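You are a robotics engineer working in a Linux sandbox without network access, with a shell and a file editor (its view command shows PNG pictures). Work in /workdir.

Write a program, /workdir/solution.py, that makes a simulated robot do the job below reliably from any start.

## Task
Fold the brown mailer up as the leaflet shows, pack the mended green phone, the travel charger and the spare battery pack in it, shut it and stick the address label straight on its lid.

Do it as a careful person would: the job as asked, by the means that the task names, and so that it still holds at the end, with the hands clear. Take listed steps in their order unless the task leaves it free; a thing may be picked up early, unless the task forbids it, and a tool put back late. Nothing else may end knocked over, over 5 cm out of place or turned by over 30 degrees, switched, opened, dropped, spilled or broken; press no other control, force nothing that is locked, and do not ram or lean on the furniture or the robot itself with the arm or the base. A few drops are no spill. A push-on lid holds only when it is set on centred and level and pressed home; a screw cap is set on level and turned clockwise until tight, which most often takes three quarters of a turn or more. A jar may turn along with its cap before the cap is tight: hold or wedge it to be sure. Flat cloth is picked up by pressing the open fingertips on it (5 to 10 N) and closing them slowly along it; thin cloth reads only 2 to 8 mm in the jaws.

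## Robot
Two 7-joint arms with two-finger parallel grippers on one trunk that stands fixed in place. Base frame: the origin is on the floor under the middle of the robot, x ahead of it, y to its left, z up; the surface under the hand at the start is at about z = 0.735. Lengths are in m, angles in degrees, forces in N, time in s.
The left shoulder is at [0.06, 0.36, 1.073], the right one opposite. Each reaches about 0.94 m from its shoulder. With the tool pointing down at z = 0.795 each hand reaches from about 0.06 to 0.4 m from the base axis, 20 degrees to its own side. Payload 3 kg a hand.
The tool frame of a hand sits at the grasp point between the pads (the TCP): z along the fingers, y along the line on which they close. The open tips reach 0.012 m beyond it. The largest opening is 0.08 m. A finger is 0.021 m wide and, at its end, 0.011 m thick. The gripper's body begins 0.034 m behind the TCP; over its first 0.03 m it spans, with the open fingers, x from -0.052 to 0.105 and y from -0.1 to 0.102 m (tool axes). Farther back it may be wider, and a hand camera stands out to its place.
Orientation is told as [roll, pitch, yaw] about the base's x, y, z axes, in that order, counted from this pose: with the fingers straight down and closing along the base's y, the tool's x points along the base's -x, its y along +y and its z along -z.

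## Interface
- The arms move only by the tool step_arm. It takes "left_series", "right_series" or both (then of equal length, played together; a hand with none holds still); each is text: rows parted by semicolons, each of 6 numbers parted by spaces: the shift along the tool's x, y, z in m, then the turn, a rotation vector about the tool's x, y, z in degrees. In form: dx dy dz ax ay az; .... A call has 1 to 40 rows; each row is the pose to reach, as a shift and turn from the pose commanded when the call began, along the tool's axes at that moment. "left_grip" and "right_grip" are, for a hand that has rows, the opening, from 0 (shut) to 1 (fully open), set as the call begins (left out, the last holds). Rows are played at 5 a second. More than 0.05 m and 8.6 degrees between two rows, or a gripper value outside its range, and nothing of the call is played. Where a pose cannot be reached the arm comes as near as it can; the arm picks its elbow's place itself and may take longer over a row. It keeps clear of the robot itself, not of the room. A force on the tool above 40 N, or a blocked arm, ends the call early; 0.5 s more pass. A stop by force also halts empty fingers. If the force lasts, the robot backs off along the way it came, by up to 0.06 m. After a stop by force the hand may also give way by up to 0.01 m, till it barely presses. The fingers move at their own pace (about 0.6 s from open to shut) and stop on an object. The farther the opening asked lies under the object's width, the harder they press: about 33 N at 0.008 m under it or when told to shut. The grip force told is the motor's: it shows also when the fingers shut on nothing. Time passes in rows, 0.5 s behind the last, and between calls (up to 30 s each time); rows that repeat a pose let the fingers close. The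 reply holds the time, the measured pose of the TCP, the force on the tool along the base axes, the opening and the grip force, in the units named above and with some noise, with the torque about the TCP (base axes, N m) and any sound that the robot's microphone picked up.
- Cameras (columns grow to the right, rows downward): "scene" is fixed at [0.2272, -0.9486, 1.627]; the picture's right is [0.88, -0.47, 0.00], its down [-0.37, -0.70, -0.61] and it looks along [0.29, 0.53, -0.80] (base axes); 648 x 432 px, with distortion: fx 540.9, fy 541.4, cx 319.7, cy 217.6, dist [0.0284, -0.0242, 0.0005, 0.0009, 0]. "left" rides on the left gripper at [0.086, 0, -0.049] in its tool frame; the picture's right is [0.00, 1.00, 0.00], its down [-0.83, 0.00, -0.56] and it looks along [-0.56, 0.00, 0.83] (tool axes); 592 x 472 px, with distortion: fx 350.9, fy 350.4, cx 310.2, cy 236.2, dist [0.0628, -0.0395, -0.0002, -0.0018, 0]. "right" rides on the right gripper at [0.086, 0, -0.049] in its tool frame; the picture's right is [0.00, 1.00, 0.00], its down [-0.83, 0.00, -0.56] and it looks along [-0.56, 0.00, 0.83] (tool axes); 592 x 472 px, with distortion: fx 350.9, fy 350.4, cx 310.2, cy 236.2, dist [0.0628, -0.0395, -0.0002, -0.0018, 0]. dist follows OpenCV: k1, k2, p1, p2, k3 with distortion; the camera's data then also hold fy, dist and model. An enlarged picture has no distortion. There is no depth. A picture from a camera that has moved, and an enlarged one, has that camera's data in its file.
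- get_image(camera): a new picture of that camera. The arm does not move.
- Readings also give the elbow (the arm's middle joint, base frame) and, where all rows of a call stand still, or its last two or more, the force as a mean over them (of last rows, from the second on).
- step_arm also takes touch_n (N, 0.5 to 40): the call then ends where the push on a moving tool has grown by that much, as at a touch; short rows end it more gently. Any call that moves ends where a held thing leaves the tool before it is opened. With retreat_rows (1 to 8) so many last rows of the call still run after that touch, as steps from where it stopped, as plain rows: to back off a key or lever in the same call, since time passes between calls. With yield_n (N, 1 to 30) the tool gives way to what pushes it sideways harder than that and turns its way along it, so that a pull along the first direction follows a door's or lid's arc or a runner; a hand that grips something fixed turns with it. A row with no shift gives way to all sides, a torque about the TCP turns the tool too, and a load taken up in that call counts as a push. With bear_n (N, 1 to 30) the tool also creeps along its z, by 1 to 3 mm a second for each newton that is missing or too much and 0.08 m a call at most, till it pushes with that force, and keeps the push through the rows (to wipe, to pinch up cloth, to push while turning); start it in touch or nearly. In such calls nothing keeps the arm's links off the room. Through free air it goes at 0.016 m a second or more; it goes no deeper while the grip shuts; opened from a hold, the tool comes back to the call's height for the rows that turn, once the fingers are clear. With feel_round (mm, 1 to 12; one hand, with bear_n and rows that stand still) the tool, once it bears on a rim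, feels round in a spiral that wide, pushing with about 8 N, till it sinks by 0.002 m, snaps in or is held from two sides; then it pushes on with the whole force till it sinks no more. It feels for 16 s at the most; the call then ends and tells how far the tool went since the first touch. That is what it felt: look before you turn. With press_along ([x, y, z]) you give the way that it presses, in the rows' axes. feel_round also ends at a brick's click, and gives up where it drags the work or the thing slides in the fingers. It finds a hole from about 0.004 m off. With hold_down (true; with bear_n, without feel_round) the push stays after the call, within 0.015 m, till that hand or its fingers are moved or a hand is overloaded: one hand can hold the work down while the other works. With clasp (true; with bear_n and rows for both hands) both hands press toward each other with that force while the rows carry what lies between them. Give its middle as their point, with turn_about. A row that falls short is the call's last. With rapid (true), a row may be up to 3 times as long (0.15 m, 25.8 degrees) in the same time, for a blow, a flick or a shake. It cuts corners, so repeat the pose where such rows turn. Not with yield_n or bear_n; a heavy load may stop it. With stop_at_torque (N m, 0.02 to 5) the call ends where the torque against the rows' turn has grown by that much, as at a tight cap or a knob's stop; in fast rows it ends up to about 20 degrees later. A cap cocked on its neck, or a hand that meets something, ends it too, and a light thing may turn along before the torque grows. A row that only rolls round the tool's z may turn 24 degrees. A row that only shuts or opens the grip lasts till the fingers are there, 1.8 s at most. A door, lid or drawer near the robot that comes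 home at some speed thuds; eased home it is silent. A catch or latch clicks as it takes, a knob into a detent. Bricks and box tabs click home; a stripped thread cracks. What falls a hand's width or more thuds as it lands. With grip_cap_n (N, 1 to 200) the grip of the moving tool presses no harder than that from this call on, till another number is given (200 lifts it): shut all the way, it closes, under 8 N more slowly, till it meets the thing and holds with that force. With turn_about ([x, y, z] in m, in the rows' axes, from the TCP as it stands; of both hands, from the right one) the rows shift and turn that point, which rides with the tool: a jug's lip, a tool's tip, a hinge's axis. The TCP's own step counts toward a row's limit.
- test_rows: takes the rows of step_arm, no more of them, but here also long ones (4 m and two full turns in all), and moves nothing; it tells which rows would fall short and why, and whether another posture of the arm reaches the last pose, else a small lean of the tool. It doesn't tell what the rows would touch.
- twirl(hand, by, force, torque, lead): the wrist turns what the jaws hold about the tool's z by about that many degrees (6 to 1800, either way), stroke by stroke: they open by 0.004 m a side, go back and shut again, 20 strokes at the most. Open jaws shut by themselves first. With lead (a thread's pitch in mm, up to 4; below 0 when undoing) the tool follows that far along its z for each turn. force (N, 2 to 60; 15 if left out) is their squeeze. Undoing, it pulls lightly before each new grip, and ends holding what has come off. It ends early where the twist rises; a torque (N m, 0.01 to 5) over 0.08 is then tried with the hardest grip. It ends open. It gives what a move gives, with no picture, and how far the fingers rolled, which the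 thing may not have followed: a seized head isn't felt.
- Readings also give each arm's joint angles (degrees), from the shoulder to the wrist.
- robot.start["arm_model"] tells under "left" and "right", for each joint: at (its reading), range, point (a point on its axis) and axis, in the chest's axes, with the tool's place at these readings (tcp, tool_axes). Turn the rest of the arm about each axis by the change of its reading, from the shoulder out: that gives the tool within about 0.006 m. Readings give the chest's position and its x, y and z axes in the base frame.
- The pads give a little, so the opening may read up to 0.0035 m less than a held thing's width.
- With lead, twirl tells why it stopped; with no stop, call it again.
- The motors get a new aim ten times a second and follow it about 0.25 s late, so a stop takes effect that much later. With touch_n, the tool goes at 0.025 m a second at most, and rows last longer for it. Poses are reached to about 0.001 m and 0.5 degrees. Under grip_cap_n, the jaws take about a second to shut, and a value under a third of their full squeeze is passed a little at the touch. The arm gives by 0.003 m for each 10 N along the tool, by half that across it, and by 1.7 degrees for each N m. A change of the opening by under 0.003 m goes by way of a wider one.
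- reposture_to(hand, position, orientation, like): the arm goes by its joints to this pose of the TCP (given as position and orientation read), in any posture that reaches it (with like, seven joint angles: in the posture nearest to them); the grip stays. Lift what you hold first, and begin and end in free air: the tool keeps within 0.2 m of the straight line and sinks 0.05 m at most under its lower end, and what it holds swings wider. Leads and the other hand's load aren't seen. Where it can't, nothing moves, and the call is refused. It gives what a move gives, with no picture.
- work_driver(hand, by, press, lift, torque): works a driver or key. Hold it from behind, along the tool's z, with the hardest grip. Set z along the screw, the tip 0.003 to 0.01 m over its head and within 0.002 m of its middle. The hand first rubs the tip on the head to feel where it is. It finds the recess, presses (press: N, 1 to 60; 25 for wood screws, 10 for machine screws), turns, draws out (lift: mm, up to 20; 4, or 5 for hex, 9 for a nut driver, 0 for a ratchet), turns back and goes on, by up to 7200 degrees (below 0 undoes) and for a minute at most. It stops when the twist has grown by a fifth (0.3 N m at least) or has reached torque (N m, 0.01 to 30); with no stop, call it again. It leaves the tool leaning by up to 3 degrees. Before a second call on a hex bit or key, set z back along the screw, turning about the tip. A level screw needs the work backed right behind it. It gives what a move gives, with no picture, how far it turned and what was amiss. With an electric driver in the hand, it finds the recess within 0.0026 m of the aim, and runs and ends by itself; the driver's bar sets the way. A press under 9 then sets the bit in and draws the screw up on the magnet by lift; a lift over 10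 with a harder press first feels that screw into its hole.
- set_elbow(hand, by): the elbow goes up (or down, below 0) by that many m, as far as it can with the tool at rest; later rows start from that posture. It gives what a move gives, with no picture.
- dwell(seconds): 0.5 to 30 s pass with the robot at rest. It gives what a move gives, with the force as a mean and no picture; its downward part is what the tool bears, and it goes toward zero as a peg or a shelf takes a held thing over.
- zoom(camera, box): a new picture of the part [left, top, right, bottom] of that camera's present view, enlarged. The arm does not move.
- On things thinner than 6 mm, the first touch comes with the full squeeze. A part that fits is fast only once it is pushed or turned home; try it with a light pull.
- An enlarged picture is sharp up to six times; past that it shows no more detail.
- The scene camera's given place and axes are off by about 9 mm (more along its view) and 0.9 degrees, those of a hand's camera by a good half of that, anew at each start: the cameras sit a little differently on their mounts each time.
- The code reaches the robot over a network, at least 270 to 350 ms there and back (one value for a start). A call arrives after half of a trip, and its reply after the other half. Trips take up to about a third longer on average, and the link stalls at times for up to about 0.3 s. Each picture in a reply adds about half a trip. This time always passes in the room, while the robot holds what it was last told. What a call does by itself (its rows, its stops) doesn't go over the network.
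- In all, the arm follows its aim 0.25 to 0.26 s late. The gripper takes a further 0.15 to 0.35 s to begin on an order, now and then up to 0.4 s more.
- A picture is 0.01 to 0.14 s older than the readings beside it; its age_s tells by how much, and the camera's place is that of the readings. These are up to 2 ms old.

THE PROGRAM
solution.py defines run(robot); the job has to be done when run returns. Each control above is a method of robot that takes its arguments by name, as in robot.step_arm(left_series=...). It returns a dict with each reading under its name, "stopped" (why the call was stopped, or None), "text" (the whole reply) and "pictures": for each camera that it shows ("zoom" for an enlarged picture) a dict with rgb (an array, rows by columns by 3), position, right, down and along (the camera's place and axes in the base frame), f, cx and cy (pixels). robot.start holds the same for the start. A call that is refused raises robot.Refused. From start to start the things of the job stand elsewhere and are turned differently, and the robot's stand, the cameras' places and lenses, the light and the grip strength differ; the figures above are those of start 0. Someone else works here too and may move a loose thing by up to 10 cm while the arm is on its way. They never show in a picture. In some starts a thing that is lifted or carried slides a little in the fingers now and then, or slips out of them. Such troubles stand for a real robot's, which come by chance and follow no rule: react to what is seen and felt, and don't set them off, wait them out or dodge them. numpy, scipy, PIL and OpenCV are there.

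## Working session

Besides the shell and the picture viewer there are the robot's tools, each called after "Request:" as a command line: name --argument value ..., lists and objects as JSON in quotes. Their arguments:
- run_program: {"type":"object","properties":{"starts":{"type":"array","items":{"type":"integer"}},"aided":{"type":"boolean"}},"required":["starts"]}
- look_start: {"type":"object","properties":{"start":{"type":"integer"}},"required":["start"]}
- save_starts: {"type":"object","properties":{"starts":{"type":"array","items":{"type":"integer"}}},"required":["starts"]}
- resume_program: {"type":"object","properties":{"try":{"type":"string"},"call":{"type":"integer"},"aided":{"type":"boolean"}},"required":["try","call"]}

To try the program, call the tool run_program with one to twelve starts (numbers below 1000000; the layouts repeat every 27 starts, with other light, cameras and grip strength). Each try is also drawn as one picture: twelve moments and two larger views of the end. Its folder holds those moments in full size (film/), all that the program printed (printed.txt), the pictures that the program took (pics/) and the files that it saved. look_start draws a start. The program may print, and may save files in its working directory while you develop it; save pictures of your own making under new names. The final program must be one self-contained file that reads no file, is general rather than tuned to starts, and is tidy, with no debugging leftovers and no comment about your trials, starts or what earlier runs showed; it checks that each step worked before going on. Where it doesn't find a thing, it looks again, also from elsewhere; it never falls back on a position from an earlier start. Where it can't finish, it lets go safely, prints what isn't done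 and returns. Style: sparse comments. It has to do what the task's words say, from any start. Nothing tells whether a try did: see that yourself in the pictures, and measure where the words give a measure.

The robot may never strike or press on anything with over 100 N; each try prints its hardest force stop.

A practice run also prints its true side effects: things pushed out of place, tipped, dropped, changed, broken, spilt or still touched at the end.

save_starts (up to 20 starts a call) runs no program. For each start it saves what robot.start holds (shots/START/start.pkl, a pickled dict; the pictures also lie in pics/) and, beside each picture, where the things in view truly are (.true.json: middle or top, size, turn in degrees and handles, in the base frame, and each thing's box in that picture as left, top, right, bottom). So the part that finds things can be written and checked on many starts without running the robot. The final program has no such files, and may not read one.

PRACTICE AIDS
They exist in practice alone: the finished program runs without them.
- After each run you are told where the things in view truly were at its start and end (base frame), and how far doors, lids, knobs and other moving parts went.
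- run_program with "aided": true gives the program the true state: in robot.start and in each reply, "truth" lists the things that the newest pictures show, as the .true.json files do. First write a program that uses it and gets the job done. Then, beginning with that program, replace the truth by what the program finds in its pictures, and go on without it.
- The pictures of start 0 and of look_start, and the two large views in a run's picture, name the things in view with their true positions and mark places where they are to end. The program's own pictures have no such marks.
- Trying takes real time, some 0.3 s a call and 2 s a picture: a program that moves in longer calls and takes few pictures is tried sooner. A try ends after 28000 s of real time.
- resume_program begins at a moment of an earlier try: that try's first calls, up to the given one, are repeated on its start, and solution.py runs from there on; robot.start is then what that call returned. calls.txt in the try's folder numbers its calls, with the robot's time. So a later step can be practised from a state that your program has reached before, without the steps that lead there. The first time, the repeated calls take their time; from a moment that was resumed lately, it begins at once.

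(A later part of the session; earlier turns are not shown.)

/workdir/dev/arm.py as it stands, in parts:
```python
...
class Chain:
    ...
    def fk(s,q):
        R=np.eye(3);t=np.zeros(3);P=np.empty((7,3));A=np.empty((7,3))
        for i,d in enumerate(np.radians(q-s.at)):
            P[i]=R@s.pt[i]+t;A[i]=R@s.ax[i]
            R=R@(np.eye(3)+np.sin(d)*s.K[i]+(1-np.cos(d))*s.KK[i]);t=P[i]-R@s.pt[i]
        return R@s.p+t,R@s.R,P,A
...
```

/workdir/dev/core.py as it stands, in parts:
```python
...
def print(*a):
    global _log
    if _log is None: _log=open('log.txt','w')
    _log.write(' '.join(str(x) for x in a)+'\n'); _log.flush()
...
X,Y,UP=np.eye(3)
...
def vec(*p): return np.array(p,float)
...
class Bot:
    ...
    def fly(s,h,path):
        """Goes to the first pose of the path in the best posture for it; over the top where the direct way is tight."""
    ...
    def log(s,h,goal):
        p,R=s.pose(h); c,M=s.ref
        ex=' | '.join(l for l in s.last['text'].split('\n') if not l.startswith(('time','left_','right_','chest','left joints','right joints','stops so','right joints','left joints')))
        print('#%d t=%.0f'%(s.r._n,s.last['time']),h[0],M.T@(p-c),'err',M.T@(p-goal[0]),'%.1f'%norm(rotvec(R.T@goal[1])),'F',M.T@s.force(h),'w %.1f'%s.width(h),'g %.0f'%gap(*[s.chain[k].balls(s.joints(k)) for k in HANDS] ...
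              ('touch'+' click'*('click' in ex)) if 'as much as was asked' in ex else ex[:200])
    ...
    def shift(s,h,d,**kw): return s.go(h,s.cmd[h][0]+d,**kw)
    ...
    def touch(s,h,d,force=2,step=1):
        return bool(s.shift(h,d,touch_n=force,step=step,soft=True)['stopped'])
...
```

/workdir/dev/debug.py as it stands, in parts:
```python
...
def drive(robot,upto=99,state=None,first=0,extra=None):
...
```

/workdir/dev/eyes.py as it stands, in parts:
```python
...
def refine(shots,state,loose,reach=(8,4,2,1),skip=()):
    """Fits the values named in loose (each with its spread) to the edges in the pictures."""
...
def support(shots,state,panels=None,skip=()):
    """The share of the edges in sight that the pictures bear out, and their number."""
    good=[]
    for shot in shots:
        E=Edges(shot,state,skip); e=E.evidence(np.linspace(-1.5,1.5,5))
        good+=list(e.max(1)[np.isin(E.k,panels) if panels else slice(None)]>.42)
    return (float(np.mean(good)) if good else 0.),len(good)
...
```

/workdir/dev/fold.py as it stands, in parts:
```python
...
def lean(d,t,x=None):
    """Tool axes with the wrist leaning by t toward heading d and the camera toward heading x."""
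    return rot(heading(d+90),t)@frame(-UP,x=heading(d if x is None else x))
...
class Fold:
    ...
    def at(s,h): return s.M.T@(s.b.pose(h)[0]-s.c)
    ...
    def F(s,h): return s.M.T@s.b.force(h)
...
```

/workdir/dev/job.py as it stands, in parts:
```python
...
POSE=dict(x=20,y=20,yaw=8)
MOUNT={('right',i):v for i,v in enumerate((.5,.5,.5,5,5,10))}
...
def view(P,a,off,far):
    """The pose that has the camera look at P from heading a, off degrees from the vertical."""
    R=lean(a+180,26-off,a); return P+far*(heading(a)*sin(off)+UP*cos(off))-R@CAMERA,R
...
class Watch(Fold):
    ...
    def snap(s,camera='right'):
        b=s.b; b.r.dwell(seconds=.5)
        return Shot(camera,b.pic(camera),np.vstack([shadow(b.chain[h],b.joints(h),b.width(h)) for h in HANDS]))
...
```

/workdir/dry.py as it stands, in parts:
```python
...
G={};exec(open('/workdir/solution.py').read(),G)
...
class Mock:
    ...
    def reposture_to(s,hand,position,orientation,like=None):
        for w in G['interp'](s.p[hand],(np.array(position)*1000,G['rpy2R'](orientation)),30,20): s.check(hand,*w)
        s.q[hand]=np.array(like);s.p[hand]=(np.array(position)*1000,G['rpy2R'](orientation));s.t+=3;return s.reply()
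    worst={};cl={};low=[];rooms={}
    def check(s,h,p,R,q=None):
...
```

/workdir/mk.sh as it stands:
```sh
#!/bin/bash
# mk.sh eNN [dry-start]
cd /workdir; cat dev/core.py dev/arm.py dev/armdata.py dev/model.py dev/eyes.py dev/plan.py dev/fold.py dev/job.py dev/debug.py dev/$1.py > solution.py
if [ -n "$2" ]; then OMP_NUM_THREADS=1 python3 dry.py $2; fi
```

```bash
cd /workdir; python3 - <<'E'
s=open('/workdir/dry.py').read()
s=s.replace("        for w in G['interp'](s.p[hand],(np.array(position)*1000,G['rpy2R'](orientation)),30,20): s.check(hand,*w)\n","        for q in np.linspace(s.q[hand],like,14): s.check(hand,*s.ch[hand].fk(q)[:2],q)\n")
open('/workdir/dry.py','w').write(s)
E
cat > dev/e27.py <<'E'
def extra(s,i):
    if i!=1: return
    b=s.b; s.fly('right',vec(0,150,40),lean(0,0,0),grip=0); s.touch('right',-UP*22,6,3); s.touch('right',-UP*8,4,.5); b.shift('right',0,hold=4); print('>> Z right',s.at('right'),s.F('right')); s.shift('right',vec(0,150,200))
    s.fly('left',vec(40,0,40),lean(0,0,0),grip=0); s.touch('left',-UP*22,6,3); s.touch('left',-UP*8,4,.5); b.shift('left',0,hold=4); print('>> Z left',s.at('left'),s.F('left')); s.shift('left',UP*150,grip=80)
    shots=[]
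    for a,off,d in((180,20,330),(130,25,330),(65,25,300),(-130,10,300),(130,25,220)):
        try: b.fly('left',[view(s.c+s.M@vec(0,20,0),a,off,d)]); shots.append(s.snap('left'))
        except Trouble as e: print(e)
    box=refine(shots,s.box,POSE|{('left',k):v for (_,k),v in MOUNT.items()},(8,6,4,2,1,1))
    print('>> LEFT',len(shots),vec(box['x']-s.box['x'],box['y']-s.box['y'],box['yaw']-s.box['yaw']),support(shots,box),np.array([box['left',k] for k in range(6)]))
def run(robot): drive(robot,2,extra=extra)
E
./mk.sh e27; cat > g.sh <<'E'
#!/bin/bash
# g.sh pattern [width] : grep logs of the last batch
n=${R:-$(ls /workdir/runs | tail -1 | cut -c1-3)}
for d in /workdir/runs/${n}_*; do echo "== $(basename $d) $(tail -1 $d/printed.txt | cut -c1-150)"; grep -E "$1" $d/log.txt | cut -c1-${2:-150}; done
E
chmod +x g.sh
```

```text
(no output)
```

Request:
run_program --starts '[6,2,10,0]' --aided true

```text
start 6: the program ran to its end; ended at 527 s after 270 calls; force stops 0; side effects: none; picture: runs/091_start6/film.png
truly, at the start (base frame, m): brown mailer middle [0.633, -0.465, 0.739], turned 160.0 degrees; mended green phone middle [0.483, -0.638, 0.747], turned -170.0 degrees; brown mailer inside top [0.631, -0.468, 0.741], turned 160.0 degrees; travel charger middle [0.7, -0.617, 0.751], turned 77.0 degrees; spare battery pack middle [0.836, -0.61, 0.743], turned -79.0 degrees; address label middle [0.619, 0.02, 0.81], turned -88.0 degrees; brown mailer right back ear middle [0.5, -0.502, 0.739], turned to -0.0 degrees (shut 90.0, open 0.0); brown mailer right lid wing middle [0.479, -0.582, 0.738], turned to 0.2 degrees (shut 90.0, open 0.0); brown mailer right inner wall middle [0.453, -0.4, 0.739], turned to -0.0 degrees (shut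 90.0, open 0.0); brown mailer right wall top middle [0.484, -0.411, 0.739], turned to -0.0 degrees (shut 90.0, open 0.0); brown mailer right outer wall middle [0.516, -0.423, 0.739], turned to -0.2 degrees (shut 90.0, open 0.0); brown mailer lid middle [0.578, -0.617, 0.738], turned to -0.3 degrees (shut 90.0, open 0.0); brown mailer back wall middle [0.605, -0.542, 0.739], turned to -0.5 degrees (shut 90.0, open 0.0); label feeder middle [0.662, 0.021, 0.772], turned -88.0 degrees; brown mailer tuck flap middle [0.552, -0.69, 0.737], turned to 0.4 degrees (shut 90.0, open 0.0); brown mailer right front ear middle [0.554, -0.351, 0.74], turned to -0.0 degrees (shut 90.0, open 0.0)
truly, at the end (base frame, m): brown mailer middle [0.572, -0.264, 0.739], turned -177.0 degrees; mended green phone middle [0.5, -0.486, 0.748], turned -143.0 degrees; brown mailer inside top [0.573, -0.268, 0.74], turned -177.0 degrees; travel charger middle [0.734, -0.455, 0.747], turned -17.0 degrees; spare battery pack middle [0.607, -0.841, 0.743], turned -79.0 degrees; brown mailer tuck flap middle [0.583, -0.503, 0.738], turned to 0.0 degrees (shut 90.0, open 0.0); brown mailer front wall middle [0.57, -0.209, 0.769], turned to 84.0 degrees (shut 90.0, open 0.0); brown mailer right front ear middle [0.458, -0.211, 0.767], turned to -9.2 degrees (shut 90.0, open 0.0); brown mailer lid middle [0.58, -0.426, 0.738], turned to 0.0 degrees (shut 90.0, open 0.0); brown mailer left front ear middle [0.682, -0.201, 0.767], turned to -9.2 degrees (shut 90.0, open 0.0); brown mailer right outer wall middle [0.449, -0.269, 0.739], turned to 0.0 degrees (shut 90.0, open 0.0); brown mailer back wall middle [0.576, -0.346, 0.739], turned to -0.1 degrees (shut 90.0, open 0.0); brown mailer left lid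 wing middle [0.684, -0.421, 0.739], turned to 0.5 degrees (shut 90.0, open 0.0); brown mailer right lid wing middle [0.475, -0.431, 0.738], turned to -0.0 degrees (shut 90.0, open 0.0); brown mailer right wall top middle [0.415, -0.271, 0.738], turned to -1.0 degrees (shut 90.0, open 0.0); brown mailer right back ear middle [0.464, -0.349, 0.739], turned to 0.1 degrees (shut 90.0, open 0.0)
truly, parts that move: brown mailer right back ear turns from 90 (shut) to 0 (open) degrees: -0 at the start, -0 to 0.1 on the way, 0.1 at the end; brown mailer right lid wing turns from 90 (shut) to 0 (open) degrees: 0.2 at the start, -0.3 to 0.2 on the way, -0 at the end; brown mailer right inner wall turns from 90 (shut) to 0 (open) degrees: -0 at the start, -1.6 to -0 on the way, -1.1 at the end; brown mailer right wall top turns from 90 (shut) to 0 (open) degrees: -0 at the start, -1.5 to -0 on the way, -1 at the end; brown mailer right outer wall turns from 90 (shut) to 0 (open) degrees: -0.2 at the start, -0.2 to 0.2 on the way, 0 at the end; brown mailer lid turns from 90 (shut) to 0 (open) degrees: -0.3 at the start, -1 to 0.1 on the way, 0 at the end; brown mailer back wall turns from 90 (shut) to 0 (open) degrees: -0.5 at the start, -0.5 to 2 on the way, -0.1 at the end; brown mailer tuck flap turns from 90 (shut) to 0 (open) degrees: 0.4 at the start, -1.8 to 0.4 on the way, 0 at the end

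start 2: the program ran to its end; ended at 558 s after 269 calls; force stops 0; side effects: none; picture: runs/091_start2/film.png
truly, at the start (base frame, m): brown mailer middle [0.556, -0.543, 0.739], turned -31.0 degrees; mended green phone middle [0.422, -0.592, 0.747], turned -109.0 degrees; brown mailer inside top [0.558, -0.539, 0.74], turned -31.0 degrees; travel charger middle [0.43, -0.713, 0.745], turned 131.0 degrees; spare battery pack middle [0.787, -0.601, 0.746], turned -107.0 degrees; address label middle [0.523, 0.015, 0.81], turned -90.0 degrees; label feeder middle [0.566, 0.015, 0.772], turned -90.0 degrees; brown mailer left inner wall middle [0.392, -0.445, 0.739], turned to -0.0 degrees (shut 90.0, open 0.0); brown mailer left wall top middle [0.42, -0.462, 0.739], turned to -0.0 degrees (shut 90.0, open 0.0); brown mailer left front ear middle [0.418, -0.554, 0.739], turned to 0.6 degrees (shut 90.0, open 0.0); brown mailer left outer wall middle [0.449, -0.479, 0.739], turned to -0.1 degrees (shut 90.0, open 0.0); thumb nut middle [0.515, 0.155, 0.744], turned 90.0 degrees; brown mailer left lid wing middle [0.55, -0.35, 0.739], turned to -0.0 degrees (shut 90.0, open 0.0); brown mailer left back ear middle [0.501, -0.416, 0.739], turned to -0.0 degrees (shut 90.0, open 0.0); brown mailer tuck flap middle [0.678, -0.337, 0.739], turned to -0.0 degrees (shut 90.0, open 0.0); pressure plate middle [0.655, 0.17, 0.749], turned -90.0 degrees
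truly, at the end (base frame, m): brown mailer middle [0.468, -0.27, 0.739], turned -179.0 degrees; mended green phone middle [0.488, -0.885, 0.743], turned -110.0 degrees; brown mailer inside top [0.468, -0.274, 0.74], turned -179.0 degrees; travel charger middle [0.459, -0.772, 0.745], turned 132.0 degrees; spare battery pack middle [0.587, -0.804, 0.743], turned -108.0 degrees; address label middle [0.523, 0.015, 0.81], turned -90.0 degrees; brown mailer front wall middle [0.467, -0.216, 0.769], turned to 85.3 degrees (shut 90.0, open 0.0); brown mailer back wall middle [0.47, -0.352, 0.739], turned to -0.1 degrees (shut 90.0, open 0.0); brown mailer right front ear middle [0.355, -0.215, 0.767], turned to -9.9 degrees (shut 90.0, open 0.0); brown mailer left front ear middle [0.579, -0.21, 0.767], turned to -9.9 degrees (shut 90.0, open 0.0); brown mailer right outer wall middle [0.344, -0.273, 0.739], turned to -0.0 degrees (shut 90.0, open 0.0); brown mailer left outer wall middle [0.592, -0.267, 0.739], turned to 0.0 degrees (shut 90.0, open 0.0); brown mailer right back ear middle [0.358, -0.354, 0.739], turned to 0.1 degrees (shut 90.0, open 0.0); brown mailer left back ear middle [0.583, -0.348, 0.739], turned to 0.2 degrees (shut 90.0, open 0.0); brown mailer lid middle [0.472, -0.433, 0.738], turned to 0.0 degrees (shut 90.0, open 0.0); brown mailer right wall top middle [0.31, -0.274, 0.739], turned to -0.0 degrees (shut 90.0, open 0.0)
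truly, parts that move: brown mailer left inner wall turns from 90 (shut) to 0 (open) degrees: -0 at the start, -0 to -0 on the way, -0 at the end; brown mailer left wall top turns from 90 (shut) to 0 (open) degrees: -0 at the start, -0 to -0 on the way, 0 at the end; brown mailer left front ear turns from 90 (shut) to 0 (open) degrees: 0.6 at the start, -9.9 to 0.6 on the way, -9.9 at the end; brown mailer left outer wall turns from 90 (shut) to 0 (open) degrees: -0.1 at the start, -0.1 to -0 on the way, 0 at the end; brown mailer left lid wing turns from 90 (shut) to 0 (open) degrees: -0 at the start, -0 to 0.5 on the way, 0.5 at the end; brown mailer left back ear turns from 90 (shut) to 0 (open) degrees: -0 at the start, -0 to 0.2 on the way, 0.2 at the end; brown mailer tuck flap turns from 90 (shut) to 0 (open) degrees: -0 at the start, -0.8 to 0.1 on the way, 0.1 at the end; brown mailer back wall turns from 90 (shut) to 0 (open) degrees: -0.3 at the start, -0.4 to 2.5 on the way, -0.1 at the end

start 10: the program ran to its end; ended at 473 s after 231 calls; force stops 0; side effects: none; picture: runs/091_start10/film.png
truly, at the start (base frame, m): brown mailer middle [0.437, -0.342, 0.738], turned -99.0 degrees; mended green phone middle [0.349, -0.674, 0.743], turned -160.0 degrees; brown mailer inside top [0.441, -0.343, 0.74], turned -99.0 degrees; travel charger middle [0.482, -0.625, 0.745], turned 124.0 degrees; spare battery pack middle [0.575, -0.665, 0.743], turned -141.0 degrees; address label middle [0.458, 0.022, 0.81], turned -89.0 degrees; label feeder middle [0.501, 0.023, 0.772], turned -89.0 degrees; brown mailer right inner wall middle [0.406, -0.53, 0.738], turned to -0.0 degrees (shut 90.0, open 0.0); brown mailer right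 wall top middle [0.411, -0.498, 0.738], turned to -0.0 degrees (shut 90.0, open 0.0); brown mailer left inner wall middle [0.468, -0.154, 0.738], turned to -0.0 degrees (shut 90.0, open 0.0); brown mailer right front ear middle [0.339, -0.44, 0.738], turned to -0.0 degrees (shut 90.0, open 0.0); brown mailer right outer wall middle [0.417, -0.464, 0.738], turned to -0.0 degrees (shut 90.0, open 0.0); brown mailer left wall top middle [0.462, -0.186, 0.738], turned to -0.0 degrees (shut 90.0, open 0.0); brown mailer left outer wall middle [0.457, -0.22, 0.738], turned to -0.0 degrees (shut 90.0, open 0.0); brown mailer right back ear middle [0.498, -0.466, 0.738], turned to 0.0 degrees (shut 90.0, open 0.0); brown mailer left front ear middle [0.376, -0.218, 0.738], turned to -0.0 degrees (shut 90.0, open 0.0)
truly, at the end (base frame, m): brown mailer middle [0.406, -0.27, 0.739], turned -175.0 degrees; mended green phone middle [0.363, -0.76, 0.743], turned -160.0 degrees; brown mailer inside top [0.407, -0.274, 0.74], turned -175.0 degrees; travel charger middle [0.604, -0.761, 0.745], turned 125.0 degrees; spare battery pack middle [0.487, -0.803, 0.743], turned -141.0 degrees; address label middle [0.458, 0.022, 0.81], turned -89.0 degrees; brown mailer front wall middle [0.402, -0.216, 0.769], turned to 85.2 degrees (shut 90.0, open 0.0); brown mailer back wall middle [0.413, -0.352, 0.739], turned to -0.1 degrees (shut 90.0, open 0.0); brown mailer right front ear middle [0.29, -0.221, 0.767], turned to -11.3 degrees (shut 90.0, open 0.0); brown mailer left front ear middle [0.513, -0.203, 0.767], turned to -11.3 degrees (shut 90.0, open 0.0); brown mailer right outer wall middle [0.283, -0.28, 0.739], turned to 0.0 degrees (shut 90.0, open 0.0); brown mailer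 right back ear middle [0.301, -0.359, 0.739], turned to 0.1 degrees (shut 90.0, open 0.0); brown mailer left outer wall middle [0.53, -0.26, 0.739], turned to 0.1 degrees (shut 90.0, open 0.0); brown mailer left back ear middle [0.525, -0.341, 0.739], turned to 0.2 degrees (shut 90.0, open 0.0); brown mailer lid middle [0.419, -0.432, 0.738], turned to 0.0 degrees (shut 90.0, open 0.0); brown mailer right wall top middle [0.249, -0.283, 0.739], turned to -0.0 degrees (shut 90.0, open 0.0)
truly, parts that move: brown mailer right inner wall turns from 90 (shut) to 0 (open) degrees: -0 at the start, -0 to -0 on the way, 0 at the end; brown mailer right wall top turns from 90 (shut) to 0 (open) degrees: -0 at the start, -0 to -0 on the way, -0 at the end; brown mailer left inner wall turns from 90 (shut) to 0 (open) degrees: -0 at the start, -0 to -0 on the way, 0 at the end; brown mailer right front ear turns from 90 (shut) to 0 (open) degrees: -0 at the start, -29.7 to -0 on the way, -11.3 at the end; brown mailer right outer wall turns from 90 (shut) to 0 (open) degrees: -0 at the start, -0 to -0 on the way, 0 at the end; brown mailer left wall top turns from 90 (shut) to 0 (open) degrees: -0 at the start, -0 to -0 on the way, -0 at the end; brown mailer left outer wall turns from 90 (shut) to 0 (open) degrees: -0 at the start, -0 to 0.1 on the way, 0.1 at the end; brown mailer right back ear turns from 90 (shut) to 0 (open) degrees: 0 at the start, 0 to 0.1 on the way, 0.1 at the end

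start 0: the program ran to its end; ended at 486 s after 239 calls; force stops 0; side effects: none; picture: runs/091_start0/film.png
truly, at the start (base frame, m): brown mailer middle [0.656, -0.478, 0.739], turned 29.0 degrees; mended green phone middle [0.542, -0.722, 0.743], turned -79.0 degrees; brown mailer inside top [0.654, -0.475, 0.74], turned 29.0 degrees; travel charger middle [0.598, -0.63, 0.75], turned -175.0 degrees; spare battery pack middle [0.654, -0.727, 0.743], turned 80.0 degrees; address label middle [0.533, -0.034, 0.81], turned -89.0 degrees; label feeder middle [0.576, -0.034, 0.772], turned -89.0 degrees; coin motor middle [0.167, -0.73, 0.745], turned -180.0 degrees; earpiece middle [0.167, -0.79, 0.745], turned -180.0 degrees; front camera middle [0.117, -0.79, 0.745], turned -180.0 degrees; charging board middle [0.117, -0.73, 0.745], turned -180.0 degrees; thumb nut middle [0.49, 0.105, 0.744], turned 90.0 degrees; main board middle [0.107, -0.668, 0.745], turned 180.0 degrees; thumb nut middle [0.565, 0.105, 0.744], turned 90.0 degrees; orange battery middle [0.092, -0.875, 0.746], turned -180.0 degrees; brown mailer tuck flap middle [0.539, -0.27, 0.739], turned to 0.0 degrees (shut 90.0, open 0.0)
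truly, at the end (base frame, m): brown mailer middle [0.52, -0.313, 0.739], turned 178.0 degrees; mended green phone middle [0.478, -0.79, 0.743], turned -80.0 degrees; brown mailer inside top [0.52, -0.317, 0.74], turned 178.0 degrees; spare battery pack middle [0.621, -0.829, 0.743], turned 80.0 degrees; brown mailer front wall middle [0.522, -0.259, 0.769], turned to 85.7 degrees (shut 90.0, open 0.0); brown mailer tuck flap middle [0.51, -0.552, 0.739], turned to 0.1 degrees (shut 90.0, open 0.0); brown mailer right front ear middle [0.41, -0.25, 0.767], turned to -10.5 degrees (shut 90.0, open 0.0); brown mailer lid middle [0.513, -0.475, 0.738], turned to 0.0 degrees (shut 90.0, open 0.0); brown mailer right outer wall middle [0.396, -0.308, 0.739], turned to -0.0 degrees (shut 90.0, open 0.0); brown mailer left front ear middle [0.634, -0.259, 0.767], turned to -10.5 degrees (shut 90.0, open 0.0); brown mailer back wall middle [0.517, -0.395, 0.739], turned to -0.1 degrees (shut 90.0, open 0.0); brown mailer left lid wing middle [0.617, -0.479, 0.739], turned to 0.5 degrees (shut 90.0, open 0.0); brown mailer right lid wing middle [0.409, -0.471, 0.739], turned to 0.1 degrees (shut 90.0, open 0.0); brown mailer right wall top middle [0.362, -0.306, 0.738], turned to 0.0 degrees (shut 90.0, open 0.0); brown mailer right back ear middle [0.404, -0.389, 0.739], turned to 0.2 degrees (shut 90.0, open 0.0); brown mailer right inner wall middle [0.329, -0.305, 0.739], turned to 0.0 degrees (shut 90.0, open 0.0)
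truly, parts that move: brown mailer tuck flap turns from 90 (shut) to 0 (open) degrees: 0 at the start, 0 to 0.1 on the way, 0.1 at the end; brown mailer left lid wing turns from 90 (shut) to 0 (open) degrees: 0 at the start, 0 to 0.5 on the way, 0.5 at the end; brown mailer left back ear turns from 90 (shut) to 0 (open) degrees: 0 at the start, 0 to 0.2 on the way, 0.2 at the end; brown mailer back wall turns from 90 (shut) to 0 (open) degrees: 0 at the start, -0.1 to 0.8 on the way, -0.1 at the end; brown mailer lid turns from 90 (shut) to 0 (open) degrees: 0 at the start, -0.3 to 0.1 on the way, 0 at the end; brown mailer left outer wall turns from 90 (shut) to 0 (open) degrees: 0 at the start, -0.2 to 0.2 on the way, 0 at the end; brown mailer left wall top turns from 90 (shut) to 0 (open) degrees: 0 at the start, -0.9 to 0 on the way, -0.1 at the end; brown mailer left inner wall turns from 90 (shut) to 0 (open) degrees: 0 at the start, -0.8 to 0.1 on the way, 0.1 at the end
```

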